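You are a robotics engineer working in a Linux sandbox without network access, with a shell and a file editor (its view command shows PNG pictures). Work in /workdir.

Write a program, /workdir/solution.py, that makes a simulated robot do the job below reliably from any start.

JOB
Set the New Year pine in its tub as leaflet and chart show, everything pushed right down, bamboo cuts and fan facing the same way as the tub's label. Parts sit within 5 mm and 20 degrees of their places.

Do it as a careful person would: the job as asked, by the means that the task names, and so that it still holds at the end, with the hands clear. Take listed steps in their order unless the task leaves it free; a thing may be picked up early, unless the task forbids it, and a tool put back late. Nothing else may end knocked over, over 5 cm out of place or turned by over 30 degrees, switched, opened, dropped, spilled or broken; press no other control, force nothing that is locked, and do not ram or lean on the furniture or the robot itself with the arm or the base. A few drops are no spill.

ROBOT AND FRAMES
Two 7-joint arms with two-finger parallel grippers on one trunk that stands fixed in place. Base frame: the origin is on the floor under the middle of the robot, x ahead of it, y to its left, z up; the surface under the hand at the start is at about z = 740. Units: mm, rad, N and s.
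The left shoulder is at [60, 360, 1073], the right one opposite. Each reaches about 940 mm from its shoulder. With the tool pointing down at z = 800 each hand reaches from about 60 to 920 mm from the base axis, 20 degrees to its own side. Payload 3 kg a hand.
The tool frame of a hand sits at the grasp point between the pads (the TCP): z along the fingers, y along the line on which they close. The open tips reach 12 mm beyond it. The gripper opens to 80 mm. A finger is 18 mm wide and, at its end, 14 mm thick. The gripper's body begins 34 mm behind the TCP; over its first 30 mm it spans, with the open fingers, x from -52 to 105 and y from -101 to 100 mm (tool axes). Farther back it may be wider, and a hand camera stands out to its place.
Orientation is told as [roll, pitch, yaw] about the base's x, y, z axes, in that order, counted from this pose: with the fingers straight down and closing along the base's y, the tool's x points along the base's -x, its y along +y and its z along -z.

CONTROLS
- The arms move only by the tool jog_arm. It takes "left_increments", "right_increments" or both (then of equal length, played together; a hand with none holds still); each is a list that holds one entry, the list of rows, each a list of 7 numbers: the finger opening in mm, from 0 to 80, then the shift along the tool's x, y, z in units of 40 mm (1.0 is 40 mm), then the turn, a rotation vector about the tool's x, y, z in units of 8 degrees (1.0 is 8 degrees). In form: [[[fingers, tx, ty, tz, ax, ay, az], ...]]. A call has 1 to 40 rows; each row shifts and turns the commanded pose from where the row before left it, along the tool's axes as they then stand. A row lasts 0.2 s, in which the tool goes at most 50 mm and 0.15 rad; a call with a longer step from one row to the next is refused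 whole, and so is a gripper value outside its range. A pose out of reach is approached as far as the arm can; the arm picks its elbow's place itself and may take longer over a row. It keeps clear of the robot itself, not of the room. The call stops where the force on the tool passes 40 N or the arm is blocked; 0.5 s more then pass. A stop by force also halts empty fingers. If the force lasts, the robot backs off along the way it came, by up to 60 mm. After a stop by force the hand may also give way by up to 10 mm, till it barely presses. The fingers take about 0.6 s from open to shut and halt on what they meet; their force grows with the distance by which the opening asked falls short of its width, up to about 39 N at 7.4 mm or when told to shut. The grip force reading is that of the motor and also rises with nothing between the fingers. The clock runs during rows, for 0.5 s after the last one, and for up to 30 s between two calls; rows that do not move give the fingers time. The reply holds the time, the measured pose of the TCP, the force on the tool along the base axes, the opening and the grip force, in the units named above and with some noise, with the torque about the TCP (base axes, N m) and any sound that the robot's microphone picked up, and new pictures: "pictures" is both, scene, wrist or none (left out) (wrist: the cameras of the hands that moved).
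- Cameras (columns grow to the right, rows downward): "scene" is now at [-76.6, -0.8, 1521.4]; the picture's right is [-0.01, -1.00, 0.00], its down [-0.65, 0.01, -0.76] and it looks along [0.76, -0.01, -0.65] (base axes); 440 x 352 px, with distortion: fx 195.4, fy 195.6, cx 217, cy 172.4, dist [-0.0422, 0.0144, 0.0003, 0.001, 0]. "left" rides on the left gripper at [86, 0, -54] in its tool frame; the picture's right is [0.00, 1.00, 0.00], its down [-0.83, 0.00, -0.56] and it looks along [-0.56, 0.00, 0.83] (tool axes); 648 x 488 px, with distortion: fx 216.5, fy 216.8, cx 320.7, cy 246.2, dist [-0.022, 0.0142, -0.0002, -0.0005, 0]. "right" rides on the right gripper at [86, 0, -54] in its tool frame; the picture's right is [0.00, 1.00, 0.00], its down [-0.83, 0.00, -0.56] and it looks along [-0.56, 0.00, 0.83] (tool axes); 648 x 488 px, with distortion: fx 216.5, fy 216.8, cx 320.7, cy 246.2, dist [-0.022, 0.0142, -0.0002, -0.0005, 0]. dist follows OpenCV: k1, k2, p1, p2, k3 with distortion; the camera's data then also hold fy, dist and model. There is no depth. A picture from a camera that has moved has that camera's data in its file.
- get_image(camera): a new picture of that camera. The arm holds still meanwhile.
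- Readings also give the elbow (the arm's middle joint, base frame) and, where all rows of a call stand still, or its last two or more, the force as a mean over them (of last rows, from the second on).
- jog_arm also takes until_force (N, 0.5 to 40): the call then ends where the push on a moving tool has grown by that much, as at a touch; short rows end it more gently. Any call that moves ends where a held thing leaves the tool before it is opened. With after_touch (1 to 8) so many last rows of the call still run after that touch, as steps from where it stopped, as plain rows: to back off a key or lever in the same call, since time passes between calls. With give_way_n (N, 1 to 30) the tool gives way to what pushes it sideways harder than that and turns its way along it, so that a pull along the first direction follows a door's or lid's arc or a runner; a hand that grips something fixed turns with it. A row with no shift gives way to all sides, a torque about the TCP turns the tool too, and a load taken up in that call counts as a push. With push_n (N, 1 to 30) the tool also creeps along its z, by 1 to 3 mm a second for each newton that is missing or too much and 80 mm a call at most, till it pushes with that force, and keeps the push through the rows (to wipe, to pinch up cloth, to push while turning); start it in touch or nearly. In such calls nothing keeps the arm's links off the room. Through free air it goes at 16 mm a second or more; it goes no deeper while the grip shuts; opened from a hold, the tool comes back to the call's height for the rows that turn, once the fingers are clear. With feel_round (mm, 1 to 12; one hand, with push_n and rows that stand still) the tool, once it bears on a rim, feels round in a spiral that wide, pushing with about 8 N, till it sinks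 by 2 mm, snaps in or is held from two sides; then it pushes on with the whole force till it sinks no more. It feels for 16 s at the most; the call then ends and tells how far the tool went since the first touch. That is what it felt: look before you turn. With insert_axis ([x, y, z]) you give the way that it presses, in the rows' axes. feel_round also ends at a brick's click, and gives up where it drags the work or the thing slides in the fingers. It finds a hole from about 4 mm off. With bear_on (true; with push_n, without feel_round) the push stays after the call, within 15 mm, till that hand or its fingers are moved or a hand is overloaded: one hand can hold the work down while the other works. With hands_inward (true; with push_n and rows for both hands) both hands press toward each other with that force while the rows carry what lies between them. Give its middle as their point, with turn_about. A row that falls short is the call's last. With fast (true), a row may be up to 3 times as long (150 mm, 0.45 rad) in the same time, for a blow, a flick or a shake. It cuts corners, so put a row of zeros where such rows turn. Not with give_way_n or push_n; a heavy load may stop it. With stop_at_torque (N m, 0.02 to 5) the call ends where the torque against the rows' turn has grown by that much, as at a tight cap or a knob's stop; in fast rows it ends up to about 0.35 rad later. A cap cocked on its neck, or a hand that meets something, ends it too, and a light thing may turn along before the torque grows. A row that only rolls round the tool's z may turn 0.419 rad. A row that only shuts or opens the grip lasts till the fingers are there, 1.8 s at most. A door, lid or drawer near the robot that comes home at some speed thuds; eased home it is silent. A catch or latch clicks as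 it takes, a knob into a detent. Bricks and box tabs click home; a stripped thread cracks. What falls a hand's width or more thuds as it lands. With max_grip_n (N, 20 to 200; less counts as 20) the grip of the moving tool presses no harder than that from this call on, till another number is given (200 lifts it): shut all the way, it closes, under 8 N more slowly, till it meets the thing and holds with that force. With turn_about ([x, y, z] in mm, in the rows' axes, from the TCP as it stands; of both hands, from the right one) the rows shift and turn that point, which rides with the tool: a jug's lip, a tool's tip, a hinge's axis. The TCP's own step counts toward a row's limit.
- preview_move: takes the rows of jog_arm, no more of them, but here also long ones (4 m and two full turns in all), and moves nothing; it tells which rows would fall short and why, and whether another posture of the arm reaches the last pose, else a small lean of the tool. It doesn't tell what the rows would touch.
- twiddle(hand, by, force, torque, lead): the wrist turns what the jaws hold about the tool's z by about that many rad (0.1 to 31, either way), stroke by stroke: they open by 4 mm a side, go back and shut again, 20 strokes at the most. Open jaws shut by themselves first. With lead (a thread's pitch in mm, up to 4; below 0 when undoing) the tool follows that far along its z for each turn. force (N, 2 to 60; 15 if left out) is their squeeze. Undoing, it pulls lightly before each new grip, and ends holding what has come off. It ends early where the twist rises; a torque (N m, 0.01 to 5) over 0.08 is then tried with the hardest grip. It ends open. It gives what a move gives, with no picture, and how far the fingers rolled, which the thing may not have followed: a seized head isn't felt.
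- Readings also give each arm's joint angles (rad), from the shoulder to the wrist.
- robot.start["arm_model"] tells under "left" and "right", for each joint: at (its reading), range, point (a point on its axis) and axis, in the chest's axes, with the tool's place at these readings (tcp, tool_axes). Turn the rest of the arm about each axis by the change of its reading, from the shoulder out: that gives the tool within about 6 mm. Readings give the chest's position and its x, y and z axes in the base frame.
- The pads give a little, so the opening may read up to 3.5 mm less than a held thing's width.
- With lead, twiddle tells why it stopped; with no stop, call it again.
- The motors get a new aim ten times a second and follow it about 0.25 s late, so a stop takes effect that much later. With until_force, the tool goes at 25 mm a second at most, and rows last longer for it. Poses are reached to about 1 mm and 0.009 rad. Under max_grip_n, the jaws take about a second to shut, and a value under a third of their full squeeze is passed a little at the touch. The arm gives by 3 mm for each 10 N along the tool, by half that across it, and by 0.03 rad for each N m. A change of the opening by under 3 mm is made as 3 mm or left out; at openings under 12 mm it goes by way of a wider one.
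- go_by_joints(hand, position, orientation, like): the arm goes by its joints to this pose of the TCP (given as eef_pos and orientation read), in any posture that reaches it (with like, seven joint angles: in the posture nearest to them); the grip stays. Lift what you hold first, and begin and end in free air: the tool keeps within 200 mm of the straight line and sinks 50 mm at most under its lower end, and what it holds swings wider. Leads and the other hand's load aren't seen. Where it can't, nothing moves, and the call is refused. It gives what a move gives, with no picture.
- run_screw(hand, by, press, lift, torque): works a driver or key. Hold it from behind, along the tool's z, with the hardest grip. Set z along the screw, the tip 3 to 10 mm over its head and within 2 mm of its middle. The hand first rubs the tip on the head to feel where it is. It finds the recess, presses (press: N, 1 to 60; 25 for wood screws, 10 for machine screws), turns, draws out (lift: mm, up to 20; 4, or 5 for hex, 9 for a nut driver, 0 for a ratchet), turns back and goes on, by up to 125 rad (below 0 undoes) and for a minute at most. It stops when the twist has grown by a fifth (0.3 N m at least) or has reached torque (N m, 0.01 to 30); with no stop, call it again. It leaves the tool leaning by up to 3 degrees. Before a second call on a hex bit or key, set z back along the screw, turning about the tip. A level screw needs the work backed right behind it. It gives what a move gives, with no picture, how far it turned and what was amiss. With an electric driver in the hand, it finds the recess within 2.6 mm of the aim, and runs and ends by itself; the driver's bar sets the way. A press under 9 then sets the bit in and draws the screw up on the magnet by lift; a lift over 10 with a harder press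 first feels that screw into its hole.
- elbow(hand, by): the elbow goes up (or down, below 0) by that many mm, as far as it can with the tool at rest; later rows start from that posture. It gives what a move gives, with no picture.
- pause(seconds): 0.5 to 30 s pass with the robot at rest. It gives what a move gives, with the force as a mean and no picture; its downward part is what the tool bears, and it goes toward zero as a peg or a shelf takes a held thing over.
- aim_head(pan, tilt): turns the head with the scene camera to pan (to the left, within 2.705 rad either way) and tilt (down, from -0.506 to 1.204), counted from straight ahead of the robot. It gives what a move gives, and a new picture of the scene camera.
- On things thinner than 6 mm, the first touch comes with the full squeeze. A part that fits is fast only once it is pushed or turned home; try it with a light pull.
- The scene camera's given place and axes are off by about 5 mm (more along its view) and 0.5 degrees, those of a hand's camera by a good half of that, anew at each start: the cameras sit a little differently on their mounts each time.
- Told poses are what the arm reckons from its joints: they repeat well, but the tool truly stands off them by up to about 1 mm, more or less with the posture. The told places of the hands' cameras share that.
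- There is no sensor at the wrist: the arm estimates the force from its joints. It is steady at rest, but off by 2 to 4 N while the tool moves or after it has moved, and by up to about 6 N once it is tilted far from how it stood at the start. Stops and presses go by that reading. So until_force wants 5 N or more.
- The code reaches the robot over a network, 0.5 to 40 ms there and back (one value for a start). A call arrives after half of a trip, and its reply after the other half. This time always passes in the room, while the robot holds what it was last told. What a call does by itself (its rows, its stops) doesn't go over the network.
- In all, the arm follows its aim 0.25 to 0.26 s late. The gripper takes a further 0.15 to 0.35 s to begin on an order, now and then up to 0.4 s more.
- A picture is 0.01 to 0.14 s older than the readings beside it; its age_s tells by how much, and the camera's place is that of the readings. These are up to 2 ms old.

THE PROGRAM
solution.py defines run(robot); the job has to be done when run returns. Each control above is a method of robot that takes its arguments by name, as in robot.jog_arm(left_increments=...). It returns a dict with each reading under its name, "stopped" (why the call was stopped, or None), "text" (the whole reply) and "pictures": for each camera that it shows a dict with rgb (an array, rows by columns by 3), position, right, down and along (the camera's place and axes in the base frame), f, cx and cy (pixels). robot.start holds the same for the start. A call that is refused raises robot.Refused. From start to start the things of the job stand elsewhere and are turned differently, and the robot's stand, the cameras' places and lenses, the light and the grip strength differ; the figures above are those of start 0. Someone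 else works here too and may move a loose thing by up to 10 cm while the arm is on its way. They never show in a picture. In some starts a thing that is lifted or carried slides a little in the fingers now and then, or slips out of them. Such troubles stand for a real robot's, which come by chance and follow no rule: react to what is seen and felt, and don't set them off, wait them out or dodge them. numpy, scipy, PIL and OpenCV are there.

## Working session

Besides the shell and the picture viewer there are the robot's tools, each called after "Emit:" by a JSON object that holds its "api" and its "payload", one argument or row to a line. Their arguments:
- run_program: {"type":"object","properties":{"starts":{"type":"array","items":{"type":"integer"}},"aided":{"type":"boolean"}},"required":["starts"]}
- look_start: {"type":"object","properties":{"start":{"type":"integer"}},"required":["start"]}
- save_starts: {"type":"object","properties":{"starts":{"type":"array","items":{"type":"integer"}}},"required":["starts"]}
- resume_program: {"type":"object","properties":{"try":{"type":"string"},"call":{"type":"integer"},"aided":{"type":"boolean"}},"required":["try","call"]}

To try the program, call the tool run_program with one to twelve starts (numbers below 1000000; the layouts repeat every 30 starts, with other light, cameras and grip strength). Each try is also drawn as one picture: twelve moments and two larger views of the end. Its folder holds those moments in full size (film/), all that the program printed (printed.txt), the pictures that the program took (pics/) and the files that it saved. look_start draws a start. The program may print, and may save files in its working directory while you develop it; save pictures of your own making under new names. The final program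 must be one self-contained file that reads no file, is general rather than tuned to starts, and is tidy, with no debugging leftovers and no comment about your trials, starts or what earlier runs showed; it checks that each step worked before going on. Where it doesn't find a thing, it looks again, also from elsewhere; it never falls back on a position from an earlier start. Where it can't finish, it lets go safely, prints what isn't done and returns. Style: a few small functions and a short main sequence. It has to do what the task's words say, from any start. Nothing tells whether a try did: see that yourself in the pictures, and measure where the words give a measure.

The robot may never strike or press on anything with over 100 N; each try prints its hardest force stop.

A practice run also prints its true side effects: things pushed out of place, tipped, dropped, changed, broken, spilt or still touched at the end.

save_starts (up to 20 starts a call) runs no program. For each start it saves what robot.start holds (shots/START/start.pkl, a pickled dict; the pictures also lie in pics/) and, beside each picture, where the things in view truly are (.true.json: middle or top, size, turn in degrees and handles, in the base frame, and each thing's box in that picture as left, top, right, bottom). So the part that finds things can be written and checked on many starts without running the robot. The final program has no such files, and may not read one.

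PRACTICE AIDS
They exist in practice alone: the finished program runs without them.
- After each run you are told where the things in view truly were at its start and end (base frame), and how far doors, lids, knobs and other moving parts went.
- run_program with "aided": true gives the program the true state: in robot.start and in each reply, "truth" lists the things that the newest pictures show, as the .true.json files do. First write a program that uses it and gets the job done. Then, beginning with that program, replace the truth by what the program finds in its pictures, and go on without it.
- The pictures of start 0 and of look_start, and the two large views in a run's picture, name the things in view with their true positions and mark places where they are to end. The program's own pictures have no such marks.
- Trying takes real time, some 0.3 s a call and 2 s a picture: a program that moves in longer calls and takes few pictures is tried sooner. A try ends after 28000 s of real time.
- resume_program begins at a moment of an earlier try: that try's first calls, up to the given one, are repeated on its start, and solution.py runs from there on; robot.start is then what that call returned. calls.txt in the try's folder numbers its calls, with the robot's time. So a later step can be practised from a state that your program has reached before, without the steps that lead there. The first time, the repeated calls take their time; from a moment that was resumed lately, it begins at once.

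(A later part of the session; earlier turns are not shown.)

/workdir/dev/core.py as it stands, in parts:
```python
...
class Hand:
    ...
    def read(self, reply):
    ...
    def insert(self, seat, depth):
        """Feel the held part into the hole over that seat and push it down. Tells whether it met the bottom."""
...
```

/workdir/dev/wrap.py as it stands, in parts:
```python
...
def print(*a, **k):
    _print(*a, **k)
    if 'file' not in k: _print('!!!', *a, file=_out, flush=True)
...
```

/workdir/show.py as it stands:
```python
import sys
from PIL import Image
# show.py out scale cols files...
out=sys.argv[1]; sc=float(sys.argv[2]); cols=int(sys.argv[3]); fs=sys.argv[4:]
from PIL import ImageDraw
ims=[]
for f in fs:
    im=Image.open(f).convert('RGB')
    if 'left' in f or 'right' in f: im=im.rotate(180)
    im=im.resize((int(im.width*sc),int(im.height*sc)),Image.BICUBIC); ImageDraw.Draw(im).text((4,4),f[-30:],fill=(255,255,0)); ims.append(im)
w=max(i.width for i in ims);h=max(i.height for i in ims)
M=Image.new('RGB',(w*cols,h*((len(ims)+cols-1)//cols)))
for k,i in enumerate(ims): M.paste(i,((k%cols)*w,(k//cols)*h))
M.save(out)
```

Emit:
{"api": "run_program", "payload": {
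  "starts": [120,121,122,123,124,125,126,127,128,129,130,131]
}}

```text
start 120: the program ran to its end; ended at 666 s after 301 calls; force stops 0; side effects: none; picture: runs/027_start120/film.png
truly, at the start (base frame, mm): straw tub middle [756.0, -9.0, 790.0], turned -69.0 degrees; tall bamboo middle [770.0, 360.0, 898.0], turned -90.0 degrees; medium bamboo middle [770.0, 200.0, 873.0], turned -90.0 degrees; short bamboo middle [770.0, 280.0, 850.0], turned -90.0 degrees; pine sprig middle [772.0, -198.0, 851.0], turned -90.0 degrees; pine sprig middle [770.0, -358.0, 851.0], turned -90.0 degrees; gold fan middle [629.0, 220.0, 815.0], turned -90.0 degrees; plum blossom sprig middle [770.0, -280.0, 839.0], turned -90.0 degrees; red berry sprig middle [630.0, -220.0, 829.0], turned -90.0 degrees; purple rosette middle [630.0, -320.0, 796.0], turned -90.0 degrees
truly, at the end (base frame, mm): straw tub middle [756.0, -9.0, 790.0], turned -69.0 degrees; tall bamboo middle [799.0, 8.0, 940.0], turned -70.0 degrees; medium bamboo middle [761.0, 13.0, 915.0], turned -70.0 degrees; short bamboo middle [774.0, -21.0, 892.0], turned -69.0 degrees; pine sprig middle [797.0, -58.0, 892.0], turned -59.0 degrees; pine sprig middle [751.0, 54.0, 893.0], turned -75.0 degrees; gold fan middle [741.0, -15.0, 857.0], turned -69.0 degrees; plum blossom sprig middle [714.0, 29.0, 882.0], turned -62.0 degrees; red berry sprig middle [749.0, -67.0, 871.0], turned -61.0 degrees; purple rosette middle [704.0, -29.0, 838.0], turned -78.0 degrees
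The New Year pine is set up.

start 121: the program ran to its end; ended at 739 s after 341 calls; force stops 0; side effects: none; picture: runs/027_start121/film.png
truly, at the start (base frame, mm): straw tub middle [700.0, 25.0, 790.0], turned -89.0 degrees; tall bamboo middle [770.0, 360.0, 898.0], turned -90.0 degrees; medium bamboo middle [770.0, 200.0, 873.0], turned -90.0 degrees; short bamboo middle [770.0, 280.0, 850.0], turned -90.0 degrees; pine sprig middle [772.0, -199.0, 851.0], turned -90.0 degrees; pine sprig middle [770.0, -358.0, 851.0], turned -90.0 degrees; gold fan middle [629.0, 220.0, 815.0], turned -90.0 degrees; plum blossom sprig middle [770.0, -280.0, 839.0], turned -90.0 degrees; red berry sprig middle [630.0, -220.0, 829.0], turned -90.0 degrees; purple rosette middle [630.0, -320.0, 796.0], turned -90.0 degrees
truly, at the end (base frame, mm): straw tub middle [700.0, 25.0, 790.0], turned -89.0 degrees; tall bamboo middle [746.0, 26.0, 940.0], turned -91.0 degrees; medium bamboo middle [712.0, 44.0, 915.0], turned -89.0 degrees; short bamboo middle [713.0, 7.0, 892.0], turned -92.0 degrees; pine sprig middle [719.0, -36.0, 893.0], turned -80.0 degrees; pine sprig middle [719.0, 83.0, 892.0], turned -96.0 degrees; gold fan middle [685.0, 26.0, 857.0], turned -89.0 degrees; plum blossom sprig middle [671.0, 78.0, 881.0], turned -83.0 degrees; red berry sprig middle [673.0, -28.0, 871.0], turned -81.0 degrees; purple rosette middle [645.0, 25.0, 838.0], turned -99.0 degrees
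The New Year pine is set up.

start 122: the program ran to its end; ended at 699 s after 325 calls; force stops 0; side effects: none; picture: runs/027_start122/film.png
truly, at the start (base frame, mm): straw tub middle [755.0, -22.0, 790.0], turned -121.0 degrees; tall bamboo middle [770.0, 360.0, 898.0], turned -90.0 degrees; medium bamboo middle [770.0, 200.0, 873.0], turned -90.0 degrees; short bamboo middle [770.0, 280.0, 850.0], turned -90.0 degrees; pine sprig middle [772.0, -199.0, 851.0], turned -90.0 degrees; pine sprig middle [770.0, -358.0, 851.0], turned -90.0 degrees; gold fan middle [629.0, 220.0, 815.0], turned -90.0 degrees; plum blossom sprig middle [770.0, -280.0, 839.0], turned -90.0 degrees; red berry sprig middle [630.0, -220.0, 829.0], turned -90.0 degrees; purple rosette middle [630.0, -320.0, 796.0], turned -90.0 degrees
truly, at the end (base frame, mm): straw tub middle [755.0, -22.0, 790.0], turned -121.0 degrees; tall bamboo middle [795.0, -45.0, 940.0], turned -122.0 degrees; medium bamboo middle [775.0, -12.0, 915.0], turned -120.0 degrees; short bamboo middle [756.0, -44.0, 892.0], turned -122.0 degrees; pine sprig middle [742.0, -83.0, 892.0], turned -111.0 degrees; pine sprig middle [802.0, 18.0, 892.0], turned -121.0 degrees; gold fan middle [742.0, -14.0, 857.0], turned -121.0 degrees; plum blossom sprig middle [758.0, 37.0, 882.0], turned -122.0 degrees; red berry sprig middle [704.0, -53.0, 871.0], turned -113.0 degrees; purple rosette middle [707.0, 6.0, 838.0], turned -130.0 degrees
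The short bamboo needs another try: it slipped out of the fingers.
The New Year pine is set up.

start 123: the program ran to its end; ended at 696 s after 320 calls; force stops 0; side effects: none; picture: runs/027_start123/film.png
truly, at the start (base frame, mm): straw tub middle [739.0, -30.0, 790.0], turned -79.0 degrees; tall bamboo middle [770.0, 360.0, 898.0], turned -90.0 degrees; medium bamboo middle [770.0, 200.0, 873.0], turned -90.0 degrees; short bamboo middle [770.0, 280.0, 850.0], turned -90.0 degrees; pine sprig middle [772.0, -199.0, 851.0], turned -90.0 degrees; pine sprig middle [770.0, -358.0, 851.0], turned -90.0 degrees; gold fan middle [629.0, 220.0, 815.0], turned -90.0 degrees; plum blossom sprig middle [770.0, -280.0, 839.0], turned -90.0 degrees; red berry sprig middle [630.0, -220.0, 829.0], turned -90.0 degrees; purple rosette middle [630.0, -320.0, 796.0], turned -90.0 degrees
truly, at the end (base frame, mm): straw tub middle [739.0, -30.0, 790.0], turned -79.0 degrees; tall bamboo middle [784.0, -21.0, 940.0], turned -80.0 degrees; medium bamboo middle [747.0, -9.0, 915.0], turned -80.0 degrees; short bamboo middle [753.0, -46.0, 892.0], turned -80.0 degrees; pine sprig middle [771.0, -83.0, 893.0], turned -69.0 degrees; pine sprig middle [745.0, 33.0, 893.0], turned -86.0 degrees; gold fan middle [722.0, -33.0, 857.0], turned -79.0 degrees; plum blossom sprig middle [703.0, 15.0, 882.0], turned -72.0 degrees; red berry sprig middle [723.0, -86.0, 872.0], turned -72.0 degrees; purple rosette middle [683.0, -40.0, 838.0], turned -89.0 degrees
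The pine sprig needs another try: it is not where it was seen.
The New Year pine is set up.

start 124: the program ran to its end; ended at 239 s after 88 calls; force stops 0; side effects: none; picture: runs/027_start124/film.png
truly, at the start (base frame, mm): straw tub middle [757.0, 31.0, 790.0], turned -80.0 degrees; tall bamboo middle [770.0, 360.0, 898.0], turned -90.0 degrees; medium bamboo middle [770.0, 200.0, 873.0], turned -90.0 degrees; short bamboo middle [770.0, 280.0, 850.0], turned -90.0 degrees; pine sprig middle [772.0, -199.0, 851.0], turned -90.0 degrees; pine sprig middle [770.0, -358.0, 851.0], turned -90.0 degrees; gold fan middle [629.0, 220.0, 815.0], turned -90.0 degrees; plum blossom sprig middle [770.0, -280.0, 839.0], turned -90.0 degrees; red berry sprig middle [630.0, -220.0, 829.0], turned -90.0 degrees; purple rosette middle [630.0, -320.0, 796.0], turned -90.0 degrees
truly, at the end (base frame, mm): straw tub middle [757.0, 31.0, 790.0], turned -80.0 degrees; tall bamboo middle [770.0, 360.0, 898.0], turned -90.0 degrees; medium bamboo middle [770.0, 200.0, 873.0], turned -90.0 degrees; short bamboo middle [770.0, 280.0, 850.0], turned -90.0 degrees; pine sprig middle [772.0, -199.0, 851.0], turned -90.0 degrees; pine sprig middle [770.0, -358.0, 851.0], turned -90.0 degrees; gold fan middle [629.0, 220.0, 815.0], turned -90.0 degrees; plum blossom sprig middle [770.0, -280.0, 839.0], turned -90.0 degrees; red berry sprig middle [630.0, -220.0, 829.0], turned -90.0 degrees; purple rosette middle [630.0, -320.0, 796.0], turned -90.0 degrees
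Stopped: the tub was not found. Not planted: tall bamboo, short bamboo, medium bamboo, pine sprig, gold fan, purple rosette, red berry sprig, plum blossom sprig.

start 125: the program ran to its end; ended at 241 s after 120 calls; force stops 0; side effects: none; picture: runs/027_start125/film.png
truly, at the start (base frame, mm): straw tub middle [701.0, 27.0, 790.0], turned -56.0 degrees; tall bamboo middle [770.0, 360.0, 898.0], turned -90.0 degrees; medium bamboo middle [770.0, 200.0, 873.0], turned -90.0 degrees; short bamboo middle [770.0, 280.0, 850.0], turned -90.0 degrees; pine sprig middle [772.0, -199.0, 851.0], turned -90.0 degrees; pine sprig middle [770.0, -358.0, 851.0], turned -90.0 degrees; gold fan middle [629.0, 220.0, 815.0], turned -90.0 degrees; plum blossom sprig middle [770.0, -280.0, 839.0], turned -90.0 degrees; red berry sprig middle [630.0, -220.0, 829.0], turned -90.0 degrees; purple rosette middle [630.0, -320.0, 796.0], turned -90.0 degrees
truly, at the end (base frame, mm): straw tub middle [701.0, 27.0, 790.0], turned -56.0 degrees; tall bamboo middle [601.0, 274.0, 771.0], turned -95.0 degrees; medium bamboo middle [770.0, 200.0, 873.0], turned -90.0 degrees; short bamboo middle [770.0, 280.0, 850.0], turned -90.0 degrees; pine sprig middle [772.0, -199.0, 851.0], turned -90.0 degrees; pine sprig middle [770.0, -358.0, 851.0], turned -90.0 degrees; gold fan middle [629.0, 220.0, 815.0], turned -90.0 degrees; plum blossom sprig middle [770.0, -280.0, 839.0], turned -90.0 degrees; red berry sprig middle [630.0, -220.0, 829.0], turned -90.0 degrees; purple rosette middle [630.0, -320.0, 796.0], turned -90.0 degrees
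The tall bamboo needs another try: the left arm fell short.
The tall bamboo needs another try: it is not where it was seen.
The tall bamboo needs another try: it is not where it was seen.
The tall bamboo needs another try: it is not where it was seen.
The tall bamboo needs another try: it is not where it was seen.
Stopped: no try with the tall bamboo worked. Not planted: tall bamboo, short bamboo, medium bamboo, pine sprig, gold fan, purple rosette, red berry sprig, plum blossom sprig.

start 126: the program ran to its end; ended at 174 s after 96 calls; force stops 0; side effects: none; picture: runs/027_start126/film.png
truly, at the start (base frame, mm): straw tub middle [724.0, -18.0, 790.0], turned -59.0 degrees; tall bamboo middle [770.0, 360.0, 898.0], turned -90.0 degrees; medium bamboo middle [770.0, 200.0, 873.0], turned -90.0 degrees; short bamboo middle [770.0, 280.0, 850.0], turned -90.0 degrees; pine sprig middle [772.0, -199.0, 851.0], turned -90.0 degrees; pine sprig middle [770.0, -358.0, 851.0], turned -90.0 degrees; gold fan middle [629.0, 220.0, 815.0], turned -90.0 degrees; plum blossom sprig middle [770.0, -280.0, 839.0], turned -90.0 degrees; red berry sprig middle [630.0, -220.0, 829.0], turned -90.0 degrees; purple rosette middle [630.0, -320.0, 796.0], turned -90.0 degrees
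truly, at the end (base frame, mm): straw tub middle [724.0, -18.0, 790.0], turned -59.0 degrees; tall bamboo middle [578.0, 16.0, 890.0], turned -64.0 degrees; medium bamboo middle [770.0, 200.0, 873.0], turned -90.0 degrees; short bamboo middle [770.0, 280.0, 850.0], turned -90.0 degrees; pine sprig middle [772.0, -199.0, 851.0], turned -90.0 degrees; pine sprig middle [770.0, -358.0, 851.0], turned -90.0 degrees; gold fan middle [629.0, 220.0, 815.0], turned -90.0 degrees; plum blossom sprig middle [770.0, -280.0, 839.0], turned -90.0 degrees; red berry sprig middle [630.0, -220.0, 829.0], turned -90.0 degrees; purple rosette middle [630.0, -320.0, 796.0], turned -90.0 degrees
The tall bamboo needs another try: it slipped out of the fingers.
The tall bamboo needs another try: it is not where it was seen.
The tall bamboo needs another try: it was not found.
The tall bamboo needs another try: it is not where it was seen.
The tall bamboo needs another try: it was not found.
Stopped: no try with the tall bamboo worked. Not planted: tall bamboo, short bamboo, medium bamboo, pine sprig, gold fan, purple rosette, red berry sprig, plum blossom sprig.

start 127: the program ran to its end; ended at 666 s after 301 calls; force stops 0; side effects: none; picture: runs/027_start127/film.png
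truly, at the start (base frame, mm): straw tub middle [695.0, -21.0, 790.0], turned -98.0 degrees; tall bamboo middle [770.0, 360.0, 898.0], turned -90.0 degrees; medium bamboo middle [770.0, 200.0, 873.0], turned -90.0 degrees; short bamboo middle [770.0, 280.0, 850.0], turned -90.0 degrees; pine sprig middle [772.0, -199.0, 851.0], turned -90.0 degrees; pine sprig middle [770.0, -358.0, 851.0], turned -90.0 degrees; gold fan middle [629.0, 220.0, 815.0], turned -90.0 degrees; plum blossom sprig middle [770.0, -280.0, 839.0], turned -90.0 degrees; red berry sprig middle [630.0, -220.0, 829.0], turned -90.0 degrees; purple rosette middle [630.0, -320.0, 796.0], turned -90.0 degrees
truly, at the end (base frame, mm): straw tub middle [695.0, -21.0, 790.0], turned -98.0 degrees; tall bamboo middle [740.0, -27.0, 940.0], turned -101.0 degrees; medium bamboo middle [709.0, -4.0, 915.0], turned -96.0 degrees; short bamboo middle [703.0, -41.0, 892.0], turned -98.0 degrees; pine sprig middle [707.0, -82.0, 892.0], turned -88.0 degrees; pine sprig middle [723.0, 33.0, 892.0], turned -105.0 degrees; gold fan middle [679.0, -19.0, 857.0], turned -98.0 degrees; plum blossom sprig middle [673.0, 33.0, 881.0], turned -91.0 degrees; red berry sprig middle [660.0, -69.0, 871.0], turned -90.0 degrees; purple rosette middle [639.0, -13.0, 838.0], turned -108.0 degrees
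The New Year pine is set up.

start 128: the program ran to its end; ended at 726 s after 331 calls; force stops 0; side effects: none; picture: runs/027_start128/film.png
truly, at the start (base frame, mm): straw tub middle [736.0, -19.0, 790.0], turned -123.0 degrees; tall bamboo middle [770.0, 360.0, 898.0], turned -90.0 degrees; medium bamboo middle [770.0, 200.0, 873.0], turned -90.0 degrees; short bamboo middle [770.0, 280.0, 850.0], turned -90.0 degrees; pine sprig middle [772.0, -199.0, 851.0], turned -90.0 degrees; pine sprig middle [770.0, -358.0, 851.0], turned -90.0 degrees; gold fan middle [629.0, 220.0, 815.0], turned -90.0 degrees; plum blossom sprig middle [770.0, -280.0, 839.0], turned -90.0 degrees; red berry sprig middle [630.0, -220.0, 829.0], turned -90.0 degrees; purple rosette middle [630.0, -320.0, 796.0], turned -90.0 degrees
truly, at the end (base frame, mm): straw tub middle [736.0, -19.0, 790.0], turned -123.0 degrees; tall bamboo middle [775.0, -43.0, 940.0], turned -125.0 degrees; medium bamboo middle [756.0, -10.0, 915.0], turned -119.0 degrees; short bamboo middle [736.0, -40.0, 892.0], turned -120.0 degrees; pine sprig middle [720.0, -79.0, 892.0], turned -113.0 degrees; pine sprig middle [785.0, 20.0, 892.0], turned -118.0 degrees; gold fan middle [723.0, -11.0, 857.0], turned -123.0 degrees; plum blossom sprig middle [741.0, 39.0, 882.0], turned -116.0 degrees; red berry sprig middle [685.0, -47.0, 871.0], turned -114.0 degrees; purple rosette middle [688.0, 11.0, 838.0], turned -133.0 degrees
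The New Year pine is set up.

start 129: the program ran to its end; ended at 661 s after 301 calls; force stops 0; side effects: none; picture: runs/027_start129/film.png
truly, at the start (base frame, mm): straw tub middle [768.0, -19.0, 790.0], turned -60.0 degrees; tall bamboo middle [770.0, 360.0, 898.0], turned -90.0 degrees; medium bamboo middle [770.0, 200.0, 873.0], turned -90.0 degrees; short bamboo middle [770.0, 280.0, 850.0], turned -90.0 degrees; pine sprig middle [772.0, -199.0, 851.0], turned -90.0 degrees; pine sprig middle [770.0, -358.0, 851.0], turned -90.0 degrees; gold fan middle [629.0, 220.0, 815.0], turned -90.0 degrees; plum blossom sprig middle [770.0, -280.0, 839.0], turned -90.0 degrees; red berry sprig middle [630.0, -220.0, 829.0], turned -90.0 degrees; purple rosette middle [630.0, -320.0, 796.0], turned -90.0 degrees
truly, at the end (base frame, mm): straw tub middle [768.0, -19.0, 790.0], turned -60.0 degrees; tall bamboo middle [807.0, 4.0, 940.0], turned -61.0 degrees; medium bamboo middle [769.0, 2.0, 915.0], turned -62.0 degrees; short bamboo middle [787.0, -29.0, 892.0], turned -60.0 degrees; pine sprig middle [813.0, -60.0, 892.0], turned -50.0 degrees; pine sprig middle [757.0, 42.0, 892.0], turned -67.0 degrees; gold fan middle [753.0, -27.0, 857.0], turned -60.0 degrees; plum blossom sprig middle [718.0, 12.0, 881.0], turned -54.0 degrees; red berry sprig middle [770.0, -79.0, 871.0], turned -52.0 degrees; purple rosette middle [719.0, -46.0, 838.0], turned -70.0 degrees
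The New Year pine is set up.

start 130: the program ran to its end; ended at 675 s after 301 calls; force stops 0; side effects: none; picture: runs/027_start130/film.png
truly, at the start (base frame, mm): straw tub middle [770.0, -3.0, 790.0], turned -120.0 degrees; tall bamboo middle [770.0, 360.0, 898.0], turned -90.0 degrees; medium bamboo middle [770.0, 200.0, 873.0], turned -90.0 degrees; short bamboo middle [770.0, 280.0, 850.0], turned -90.0 degrees; pine sprig middle [772.0, -198.0, 851.0], turned -90.0 degrees; pine sprig middle [770.0, -358.0, 851.0], turned -90.0 degrees; gold fan middle [629.0, 220.0, 815.0], turned -90.0 degrees; plum blossom sprig middle [770.0, -280.0, 839.0], turned -90.0 degrees; red berry sprig middle [630.0, -220.0, 829.0], turned -90.0 degrees; purple rosette middle [630.0, -320.0, 796.0], turned -90.0 degrees
truly, at the end (base frame, mm): straw tub middle [770.0, -3.0, 790.0], turned -120.0 degrees; tall bamboo middle [811.0, -25.0, 940.0], turned -121.0 degrees; medium bamboo middle [790.0, 7.0, 915.0], turned -121.0 degrees; short bamboo middle [771.0, -24.0, 892.0], turned -120.0 degrees; pine sprig middle [758.0, -65.0, 892.0], turned -110.0 degrees; pine sprig middle [816.0, 38.0, 892.0], turned -126.0 degrees; gold fan middle [756.0, 6.0, 857.0], turned -120.0 degrees; plum blossom sprig middle [773.0, 54.0, 882.0], turned -113.0 degrees; red berry sprig middle [720.0, -35.0, 871.0], turned -112.0 degrees; purple rosette middle [722.0, 24.0, 838.0], turned -129.0 degrees
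The New Year pine is set up.

start 131: the program ran to its end; ended at 697 s after 320 calls; force stops 0; side effects: none; picture: runs/027_start131/film.png
truly, at the start (base frame, mm): straw tub middle [735.0, -50.0, 790.0], turned -75.0 degrees; tall bamboo middle [770.0, 360.0, 898.0], turned -90.0 degrees; medium bamboo middle [770.0, 200.0, 873.0], turned -90.0 degrees; short bamboo middle [770.0, 280.0, 850.0], turned -90.0 degrees; pine sprig middle [772.0, -198.0, 851.0], turned -90.0 degrees; pine sprig middle [770.0, -358.0, 851.0], turned -90.0 degrees; gold fan middle [629.0, 220.0, 815.0], turned -90.0 degrees; plum blossom sprig middle [770.0, -280.0, 839.0], turned -90.0 degrees; red berry sprig middle [630.0, -220.0, 829.0], turned -90.0 degrees; purple rosette middle [630.0, -320.0, 796.0], turned -90.0 degrees
truly, at the end (base frame, mm): straw tub middle [735.0, -50.0, 790.0], turned -75.0 degrees; tall bamboo middle [779.0, -37.0, 940.0], turned -77.0 degrees; medium bamboo middle [741.0, -28.0, 915.0], turned -73.0 degrees; short bamboo middle [751.0, -64.0, 892.0], turned -73.0 degrees; pine sprig middle [769.0, -102.0, 892.0], turned -65.0 degrees; pine sprig middle [738.0, 12.0, 892.0], turned -75.0 degrees; gold fan middle [720.0, -55.0, 857.0], turned -74.0 degrees; plum blossom sprig middle [693.0, -7.0, 881.0], turned -70.0 degrees; red berry sprig middle [721.0, -107.0, 872.0], turned -66.0 degrees; purple rosette middle [680.0, -64.0, 838.0], turned -84.0 degrees
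The medium bamboo needs another try: it slipped out of the fingers.
The New Year pine is set up.
```

```bash
cd /workdir && for s in 124 125 126; do echo "#### $s"; head -48 runs/027_start$s/dev.txt | cut -c1-190; done; echo; grep -B12 -A3 '!!! The pine' runs/027_start123/dev.txt | cut -c1-190
```

```text
#### 124
    8 spot_tub [758.   28.  840.   10.5] 
    15 spot_tub [758.  28. 840.  12.] 
    15 fit_tub [756.67  30.58 840.35  10.28] [1. 1. 1. 1.] [ 2.01 -0.89 -7.34] 
    22 spot_tub [758.   32.  840.    7.5] 
    22 fit_tub [755.88  32.35 834.05  10.57] [0.75 0.77 1.   0.26] [ 2.46 -8.3   0.78] 
    24 spot_tub [760.   28.  840.   10.5] 
    31 spot_tub [758.  28. 840.  12.] 
    31 fit_tub [757.06  30.58 840.74  10.08] [0.96 1.   1.   1.  ] [ 2.5  -0.2  -7.18] 
    38 spot_tub [758.   32.  840.    7.5] 
    38 fit_tub [756.07  32.21 836.86  10.55] [0.97 1.   0.93 0.14] [ 2.88 -5.59  1.37] 
    40 spot_tub [760.   28.  840.   10.5] 
    47 REFUSED go_by_joints it found no way there; nothing moved
    49 spot_tub [758.   28.  840.    7.5] 
    49 fit_tub [757.09  30.83 839.75  10.6 ] [0.96 1.   1.   1.  ] [ 1.15 -1.28 -6.63] 
    50 SHORT right [ 1.21 -0.1   2.93] [ 741.89    5.8  1037.57] [0.447, 0.504, 0.04, 1.637, 0.469, 0.464, -0.759]
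    56 spot_tub [758.   32.  840.    7.5] 
    56 fit_tub [756.24  32.35 837.33  10.28] [0.95 1.   0.92 0.17] [ 3.31 -4.8   1.2 ] 
    58 spot_tub [760.   28.  840.   10.5] 
    65 spot_tub [758.   28.  840.    7.5] 
    65 fit_tub [757.27  30.67 840.58  10.36] [0.95 1.   1.   1.  ] [ 2.   -0.52 -7.03] 
    72 spot_tub [758.  32. 840.   6.] 
    72 fit_tub [756.33  32.23 835.46  10.25] [0.89 0.95 0.93 0.32] [ 2.99 -6.1   1.24] 
    74 spot_tub [760.   28.  840.   10.5] 
    81 spot_tub [758.   28.  840.    7.5] 
    81 fit_tub [757.44  30.94 840.7   10.26] [0.92 1.   0.97 1.  ] [ 2.23 -0.74 -6.84] 
    88 spot_tub [758.   32.  840.    7.5] 
    88 fit_tub [755.98  32.34 834.97  10.5 ] [0.9  0.96 0.9  0.37] [ 3.29 -5.71  1.77] 
!!! Stopped: the tub was not found. Not planted: tall bamboo, short bamboo, medium bamboo, pine sprig, gold fan, purple rosette, red berry sprig, plum blossom sprig.
#### 125
    8 spot_tub [700.   24.  840.   34.5] 
    15 spot_tub [700.   26.  840.   31.5] 
    15 fit_tub [700.47  26.66 840.12  33.72] [0.99 1.   1.   1.  ] [ 0.61 -0.25  0.33] 
    22 spot_tub [700.   26.  840.   31.5] 
    22 fit_tub [700.26  26.76 840.03  33.91] [1.   1.   0.97 1.  ] [-0.63 -1.21  0.38] 
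===== 0 tall bamboo left 53.6
    25 resemblance 0.82 
    25 spot_part [772.   360.   748.12] 
    29 fit_shaft foot [770.5  359.75 748.12] lean [-0.36  0.08] yaw 0.0 [0.76 0.83] 
    29 faced 1.0 
    33 pick foot off [ 1.28 -0.55  0.71] lean [-0.2   0.23] gap 28.9 
    37 fit_shaft foot [541.58 148.64 760.38] lean [3.58 0.55] yaw 15.0 [0.69 0.83] 
    38 measure foot off [ -1.38  -1.8  -10.51] lean [0.49 0.64] gap 28.9 
    39 fit_tub [700.5   27.17 840.12  33.71] [0.73] 9 holes 
    39 fit_tub [700.49  27.11 840.12  33.71] [1.] 1 holes 
    40 free [-0.74  0.38 69.99] [-0.06 -0.11] [-1.0, -1.4, -0.7]
    41 SHORT left [-0.08 -1.75 11.99] [ 735.48   50.35 1105.61] [0.147, 0.431, 0.445, 1.534, -0.796, 0.944, 1.239]
    41 free [ 1.33 -3.07 69.04] [-0.52  0.37] [-0.2, -2.7, 17.2]
    42 SHORT left [-0.48 -0.65  6.59] [ 735.48   50.35 1105.61] [0.145, 0.431, 0.442, 1.546, -0.796, 0.929, 1.243]
    42 free [ 0.87 -2.65 63.63] [-0.36  0.52] [0.4, -2.3, 26.0]
!!! The tall bamboo needs another try: the left arm fell short.
    43 SHORT left [  2.3    2.5  -18.05] [ 735.     49.7  1193.45] [0.157, 0.417, 0.456, 1.408, -0.716, 1.073, 1.129]
    46 SHORT left [ 0.23 -3.18  0.84] [ 764.87  359.98 1193.46] [0.154, 0.157, -0.178, 1.759, 0.269, 0.665, -0.435]
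    47 free [ 0.67  0.39 54.83] [-0.15 -0.12] [0.3, -1.5, 1.1]
    48 SHORT left [ 0.09 -0.74 12.12] [ 764.61  360.04 1047.58] [0.108, 0.276, -0.103, 1.95, 0.436, 0.349, -0.6]
    48 free [ 4.94 -0.94 53.24] [-1.06  0.04] [-1.5, -1.7, 19.1]
    49 SHORT left [0.59 1.06 5.62] [ 764.61  360.04 1047.58] [0.112, 0.288, -0.11, 1.946, 0.428, 0.349, -0.586]
    49 free [ 2.83  1.23 46.66] [-0.48 -0.04] [-2.1, -0.7, 25.1]
    51 SHORT left [ -0.44  -0.31 -17.45] [ 732.94  368.21 1103.15] [0.112, 0.155, -0.127, 2.03, 0.379, 0.424, -0.559]
    59 resemblance 0.38 
    59 spot_part [649.   279.   748.12] 
    65 fit_shaft foot [674.22 272.45 748.13] lean [-1.23 -0.24] yaw -0.0 [0.59 0.3 ] 
!!! The tall bamboo needs another try: it is not where it was seen.
    75 resemblance 0.36 
    75 spot_part [646.   273.   748.12] 
    81 fit_shaft foot [674.5  272.22 748.16] lean [-2.31 -1.  ] yaw -0.0 [0.49 0.33] 
!!! The tall bamboo needs another try: it is not where it was seen.
    91 resemblance 0.39 
    91 spot_part [652.   276.   748.12] 
    97 fit_shaft foot [675.91 270.81 748.15] lean [-2.14  0.15] yaw 0.0 [0.54 0.28] 
!!! The tall bamboo needs another try: it is not where it was seen.
    107 resemblance 0.43 
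    107 spot_part [646.   276.   748.12] 
    113 fit_shaft foot [672.05 273.49 748.14] lean [-0.99 -1.15] yaw -0.0 [0.56 0.3 ] 
!!! The tall bamboo needs another try: it is not where it was seen.
!!! Stopped: no try with the tall bamboo worked. Not planted: tall bamboo, short bamboo, medium bamboo, pine sprig, gold fan, purple rosette, red berry sprig, plum blossom sprig.
#### 126
    8 spot_tub [722.  -16.  840.   31.5] 
    15 spot_tub [722.  -20.  840.   28.5] 
    15 fit_tub [723.52 -17.56 839.65  30.84] [1. 1. 1. 1.] [-0.06 -0.28 -3.17] 
    22 spot_tub [724.  -14.  840.   28.5] 
    22 fit_tub [723.59 -17.12 839.68  30.52] [1. 1. 1. 1.] [-2.02  1.33 -5.43] 
===== 0 tall bamboo left 55.4
    25 resemblance 0.81 
    25 spot_part [769.   360.   747.65] 
    29 fit_shaft foot [769.92 360.56 747.65] lean [-0.38  0.02] yaw 0.0 [0.84 0.82] 
    29 faced 2.5 
    33 pick foot off [-0.27 -1.22 -0.37] lean [0.03 0.27] gap 28.9 
    37 fit_shaft foot [544.46 146.59 758.88] lean [3.26 0.75] yaw 15.0 [0.66 0.83] 
    38 measure foot off [ -0.7   -3.01 -12.04] lean [0.34 0.75] gap 28.9 
    39 STOP stopped in row 7 (left hand): the held thing left the tool; the commanded pose is now the  [-1.2, 0.0, 0.6]
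    39 SOUND heard: thud
!!! The tall bamboo needs another try: it slipped out of the fingers.
    49 resemblance 0.25 
    49 spot_part [559.    60.   747.65] 
    53 fit_shaft foot [584.36  57.56 747.68] lean [ 1.22 -1.71] yaw 0.0 [0.28 0.39] 
!!! The tall bamboo needs another try: it is not where it was seen.
    63 resemblance 0.25 
    63 spot_part None 
!!! The tall bamboo needs another try: it was not found.
    74 resemblance 0.25 
    74 spot_part [562.    60.   747.65] 
    78 fit_shaft foot [592.52  52.3  747.66] lean [ 0.53 -0.88] yaw 0.0 [0.36 0.41] 
!!! The tall bamboo needs another try: it is not where it was seen.
    88 resemblance 0.24 
    88 spot_part None 
!!! The tall bamboo needs another try: it was not found.
!!! Stopped: no try with the tall bamboo worked. Not planted: tall bamboo, short bamboo, medium bamboo, pine sprig, gold fan, purple rosette, red berry sprig, plum blossom sprig.

    148 fit_shaft foot [ 546.05 -149.81  767.79] lean [9.84 0.3 ] yaw 4.9 [1.   0.83] 
    149 measure foot off [ 0.73 -1.87 -1.18] lean [-0.15  0.52] gap 38.9 
    150 presence 0.56 
    151 fit_tub [738.8  -30.09 838.82  10.79] [0.96] 5 holes 
    151 fit_tub [738.81 -30.11 838.82  10.79] [1.] 1 holes 
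    152 free [-0.31 -0.05 69.89] [0.04 0.12] [-2.0, 0.2, 2.3]
    153 free [ 0.83  1.59 57.4 ] [-0.17 -0.3 ] [-1.7, 1.0, 2.9]
    154 free [-0.61 -1.08 35.09] [0.16 0.15] [-0.2, 0.6, 2.0]
    155 touch [-0.27 -0.95 -1.21] [0.16 0.15] [-1.4, -0.1, 4.2]
    159 presence 0.79 
===== 5 pine sprig left 353.9
    166 fit_shaft foot [684.64 -41.37 788.82] lean [ 0.05 -0.01] yaw 10.8 [0.08 1.  ] 
!!! The pine sprig needs another try: it is not where it was seen.
    180 resemblance 0.56 
    180 resemblance 0.80 
    180 resemblance 0.56 
```

```bash
cd /workdir && sed -n 30,54p runs/027_start125/calls.txt | cut -c1-160; ls runs/027_start125/pics | sed -n 14,26p; ls runs/027_start125/pics | grep png | tr '\n' ' ' | cut -c1-900; ls runs/027_start125/film
```

```text
30 68.8 s jog_arm
31 70.9 s jog_arm
32 72.5 s jog_arm
33 73.6 s jog_arm
34 78.5 s jog_arm
35 82.0 s jog_arm
36 85.3 s jog_arm
37 88.2 s go_by_joints
38 89.6 s jog_arm
39 92.3 s jog_arm
40 93.6 s jog_arm
41 95.3 s jog_arm
42 97.0 s jog_arm
43 98.3 s jog_arm
44 101.0 s jog_arm
45 102.9 s go_by_joints
46 105.2 s jog_arm
47 106.9 s jog_arm
48 108.6 s jog_arm
49 110.3 s jog_arm
50 112.7 s jog_arm
51 114.2 s jog_arm
52 115.6 s jog_arm
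53 117.5 s jog_arm
54 118.3 s go_by_joints
012_left.png
014_left.json
014_left.png
015_left.json
015_left.png
021_right.json
021_right.png
022_right.json
022_right.png
024_right.json
024_right.png
025_right.json
025_right.png
000_left.png 000_right.png 000_scene.png 008_left.png 009_right.png 011_left.png 012_left.png 014_left.png 015_left.png 021_right.png 022_right.png 024_right.png 025_right.png 031_left.png 032_left.png 033_left.png 037_left.png 038_left.png 045_left.png 047_right.png 052_left.png 075_left.png 076_left.png 077_left.png 084_left.png 085_left.png 095_left.png 096_left.png 097_left.png 103_left.png 105_left.png 114_left.png 115_left.png 116_left.png 122_left.png 124_left.png 133_left.png 134_left.png 135_left.png 141_left.png 142_left.png 
00_0s.png
01_18s.png
02_41s.png
03_54s.png
04_73s.png
05_92s.png
06_113s.png
07_133s.png
08_156s.png
09_177s.png
10_210s.png
11_241s.png
```

View /workdir/runs/027_start125/film.png

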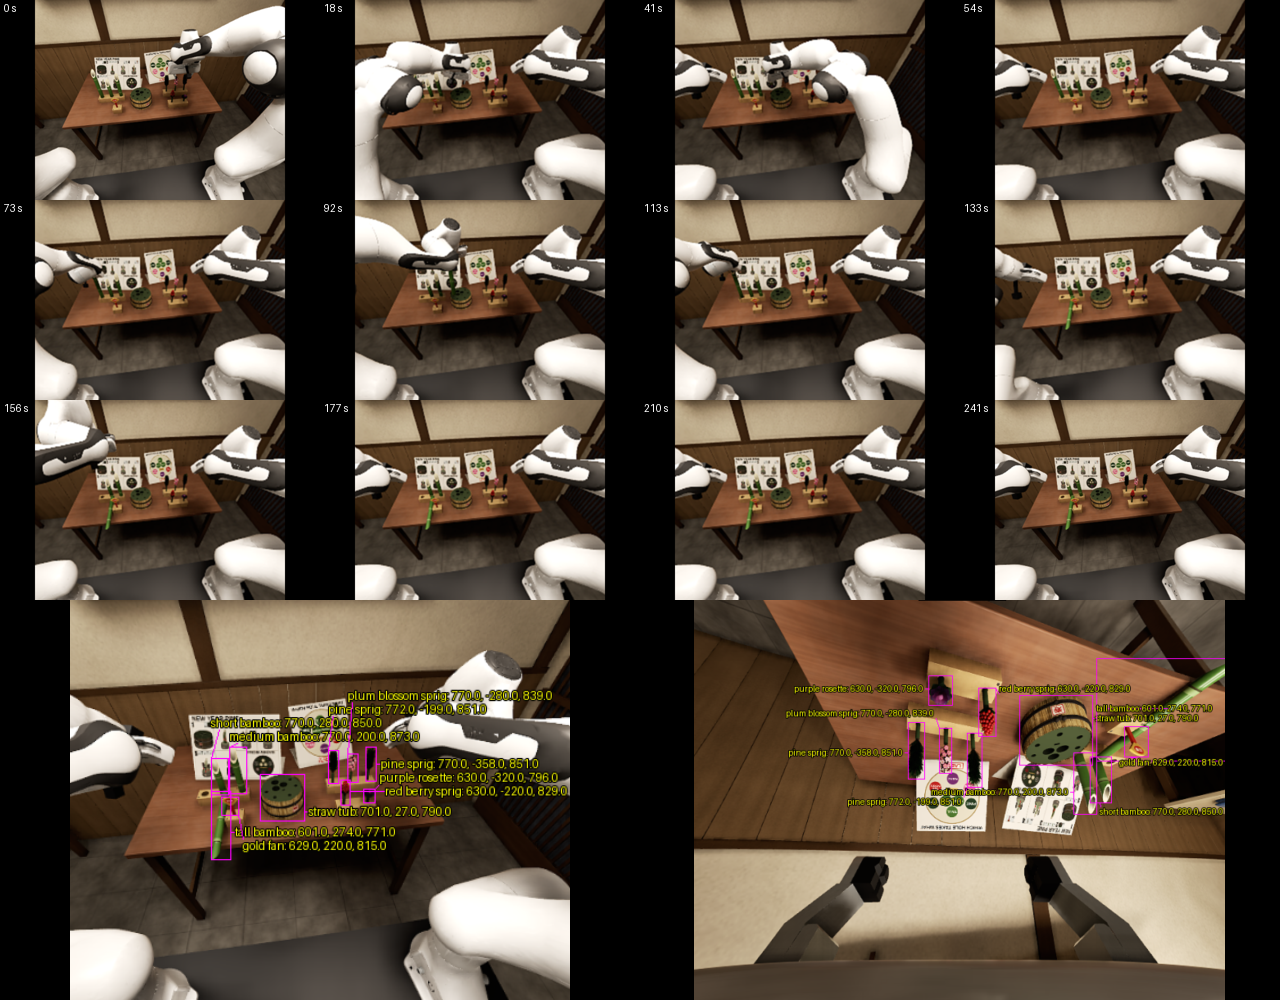

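```bash
cd /workdir && python show.py /tmp/a.png 1 3 runs/027_start125/pics/045_left.png runs/027_start125/pics/047_right.png runs/027_start125/pics/052_left.png runs/027_start126/pics/045_left.png runs/027_start126/pics/047_right.png runs/027_start120/pics/052_left.png; cat > dev/sl.py <<'EOF'
import sys,re,glob,numpy as np
# slides seen at the station, slips, per start
for run in sorted(sum((glob.glob(f'/workdir/runs/{p}_*') for p in sys.argv[1:]),[])):
    try: T=open(run+'/dev.txt').read().split('\n')
    except: continue
    out=[];step=None;last=''
    for l in T:
        if l.startswith('====='): step=l.split()[1]; last='start'
        m=re.search(r'(pick|measure) foot off \[(.*?)\] lean \[(.*?)\]',l)
        if m:
            v=np.array(m[2].split(),float); last=m[1]
            if m[1]=='measure' and abs(v[2])>3: out.append(f'{step}:slide{v[2]:.0f}')
        if 'faced' in l or 'fit_shaft' in l and last in('start','lost'): last='grasp'
        if 'slipped' in l: out.append(f'{step}:LOST after {last}'); last='lost'
        m=re.search(r'touch \[(.*?)\]',l)
        if m:
            z=float(m[1].split()[2]); lastz=z
        if re.search(r' (presence|resemblance) ',l) and 'lastz' in dir() and lastz is not None:
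            if abs(lastz)>3.5: out.append(f'{step}:seat{lastz:.0f}')
            lastz=None
    print(run[-12:],*out)
EOF
python dev/sl.py 013 014 015 016 017 019 020 022 023 027
```

```text
s/013_start1 1:slide3 8:LOST after grasp
/014_start10
s/014_start2
s/014_start9
/015_start10 0:seat51
s/015_start2
s/015_start9
s/016_start5
s/016_start8
s/017_start5 2:LOST after grasp
s/017_start7
/019_start19
s/019_start2 6:slide-4
s/019_start5 5:slide-4 5:seat-5
s/019_start9
/020_start31 8:slide3
/020_start48 2:LOST after grasp 6:seat6 7:slide-11 7:slide-14 9:slide-16
/022_start34
/022_start36 5:slide-16
/022_start38
/022_start40
/022_start41
/022_start43 0:LOST after pick
/022_start45
/022_start47 8:seat7
/023_start60 1:slide-4 2:LOST after grasp 7:slide-3 7:seat6 8:LOST after grasp
/023_start61 6:seat5 7:seat4 8:slide-7
/023_start62
/023_start63
/023_start67
/023_start69
/023_start72
/023_start73
/023_start74 1:LOST after measure
/023_start76 6:slide-4 7:slide-7
/023_start78
/023_start79
027_start120
027_start121 0:slide-11 0:slide-28
027_start122 1:LOST after grasp 9:slide-4
027_start123
027_start124
027_start125 0:slide-11
027_start126 0:slide-12 0:LOST after measure
027_start127
027_start128 1:seat53
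027_start129
027_start130
027_start131 2:LOST after grasp 4:slide-5 8:seat7Traceback (most recent call last):
  File "/workdir/show.py", line 8, in <module>
    im=Image.open(f).convert('RGB')
       ~~~~~~~~~~^^^
    fp = builtins.open(filename, "rb")
FileNotFoundError: [Errno 2] No such file or directory: 'runs/027_start126/pics/045_left.png'
```

View /tmp/a.png

```text
The path /tmp/a.png does not exist. Please provide a valid path.
```

```bash
cd /workdir && cat > dev/pic.py <<'EOF'
import glob
def pics(run): return sorted(glob.glob(f"{run}/pics/*.png"),key=lambda f:int(f.split('/')[-1].split('_')[0]))[3:]
EOF
python - <<'EOF'
import sys; sys.path.insert(0,'/workdir/dev')
from pic import pics
import subprocess
F=[]
for s in (125,121):
    P=pics(f'/workdir/runs/027_start{s}'); F+=P[15:18]
print(F)
subprocess.run(['python','show.py','/tmp/a.png','1','3',*F])
EOF
sed -n 6,40p runs/027_start121/dev.txt | cut -c1-170; grep -A22 '===== 1' runs/027_start128/dev.txt | cut -c1-170
```

```text
['/workdir/runs/027_start125/pics/045_left.png', '/workdir/runs/027_start125/pics/047_right.png', '/workdir/runs/027_start125/pics/052_left.png', '/workdir/runs/027_start121/pics/045_left.png', '/workdir/runs/027_start121/pics/047_right.png', '/workdir/runs/027_start121/pics/052_left.png']
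===== 0 tall bamboo left 54.1
    25 resemblance 0.83 
    25 spot_part [769.   360.   748.01] 
    29 fit_shaft foot [772.33 359.45 748.02] lean [-0.49  0.02] yaw 0.0 [0.77 0.82] 
    29 faced 1.0 
    33 pick foot off [-0.11 -0.04 -0.12] lean [0.04 0.05] gap 28.9 
    37 fit_shaft foot [542.47 155.31 758.48] lean [ 3.41 -1.02] yaw 14.8 [0.54 0.82] 
    38 measure foot off [ -3.11   5.45 -11.19] lean [ 0.78 -1.07] gap 28.5 
    39 fit_tub [700.95  24.56 840.01   0.61] [0.63] 9 holes 
    39 fit_tub [700.85  24.55 840.01   0.61] [1.] 1 holes 
    40 free [-0.57  0.2  69.86] [-0.05 -0.06] [-0.5, 1.5, -1.2]
    41 free [-0.09 -1.66 56.85] [0.16 0.28] [0.4, -0.2, -1.4]
    42 free [-1.46  1.66 34.66] [ 0.04 -0.43] [-0.6, -0.9, 0.2]
    43 touch [-0.86  1.55 18.96] [ 0.04 -0.43] [0.2, 0.0, 2.3]
    44 touch [ 0.85  0.84 18.88] [-0.27 -0.25] [-0.2, -0.6, 1.6]
    45 free [-0.2   1.33 56.68] [-0.24 -0.36] [0.0, -0.5, -1.1]
    46 free [ 0.68  1.33 57.24] [ 0.32 -0.25] [-0.7, 1.0, -1.2]
    47 free [ 0.47 -1.28 34.76] [0.03 0.26] [-0.6, -0.7, 0.3]
    48 touch [ 2.63 -2.43 19.09] [-0.33  0.45] [-0.3, 0.6, 1.5]
    49 touch [ 4.99 -2.07 19.05] [-0.88  0.39] [0.0, 0.1, 0.9]
    50 free [ 1.58 -1.38 56.97] [-0.12  0.35] [-0.5, -0.7, -1.3]
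    51 free [-1.99 -0.77 56.95] [ 0.2  -0.03] [-0.5, -0.7, -1.3]
    52 free [-0.5   0.75 34.98] [-0.26 -0.21] [-0.7, 0.0, -0.9]
    53 touch [ 0.2   0.41 18.88] [-0.35 -0.09] [-0.5, -0.7, 0.2]
    54 touch [ 1.51  0.37 18.83] [-0.77 -0.12] [0.4, -0.3, 0.8]
    55 free [-0.4   0.77 55.98] [-0.3  0.1] [0.1, 0.2, -0.8]
    56 free [-0.77  0.89 57.05] [0.22 0.07] [0.1, -2.0, -0.4]
    57 free [-1.01  1.79 35.85] [ 0.14 -0.26] [-0.4, -2.4, 0.1]
    58 touch [-0.2   2.08 18.76] [ 0.01 -0.32] [-0.2, -1.0, 0.4]
    59 touch [ 1.81  1.3  18.7 ] [-0.48 -0.15] [-0.5, -1.0, 0.0]
    60 free [ 1.05  1.22 56.08] [-0.36 -0.13] [-1.0, -0.7, -1.3]
    61 free [-0.88  0.86 57.44] [ 0.31 -0.3 ] [-0.9, 1.0, -1.8]
    62 free [-0.16 -3.51 35.67] [-0.08  0.29] [1.0, 0.4, -1.1]
    63 touch [ 0.84 -3.85 18.88] [-0.19  0.32] [-1.5, 0.4, -0.3]
    64 touch [ 2.   -4.4  18.81] [-0.53  0.35] [-0.8, -0.2, -0.1]
===== 1 short bamboo left 114.5
    52 resemblance 0.80 
    52 spot_part [772.   279.   746.73] 
    56 fit_shaft foot [771.29 278.39 746.74] lean [-0.99  0.27] yaw 0.0 [0.88 0.97] 
    56 faced 1.5 
    60 pick foot off [ 0.7  -0.44  1.56] lean [-0.21  0.15] gap 28.8 
    64 fit_shaft foot [543.79 148.85 771.34] lean [12.93 -0.01] yaw 8.1 [0.89 0.9 ] 
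    65 measure foot off [-0.81 -0.58  1.43] lean [ 0.84 -0.07] gap 28.6 
    66 presence 0.66 
    67 fit_tub [735.53 -19.14 838.73 -32.43] [0.81] 8 holes 
    67 fit_tub [735.49 -19.22 838.73 -32.43] [1.] 1 holes 
    68 free [ 0.47 -0.94 70.29] [-0.24  0.09] [-1.7, -0.5, -1.6]
    69 free [-0.26  0.   56.64] [0.28 0.06] [-0.9, -0.8, 0.5]
    70 touch [-0.22  0.23 53.44] [ 0.27 -0.03] [-0.8, -0.8, 1.7]
    71 free [-0.57 -0.07 56.64] [0.33 0.05] [-1.6, -0.5, 0.2]
    72 free [ 1.95  0.95 57.47] [-0.11 -0.27] [-1.7, -0.6, -0.7]
    73 touch [ 2.25 -0.85 53.51] [-0.47  0.12] [-3.2, -1.2, 0.1]
    74 free [ 2.26 -0.82 56.2 ] [-0.34  0.19] [-2.4, -1.1, -1.2]
    75 free [-2.42  0.41 57.64] [0.33 0.05] [-3.0, -0.4, -1.3]
    76 touch [-0.77 -0.29 53.19] [-0.28 -0.25] [-1.7, -0.7, -0.5]
    77 free [-0.82 -0.21 57.09] [-0.28 -0.25] [-1.9, -0.7, -1.7]
    78 free [-0.13  1.5  56.95] [0.16 0.03] [-1.1, -1.2, -1.7]
    79 touch [-0.45  1.39 53.25] [ 0.15 -0.01] [-1.4, -1.0, -0.4]
```

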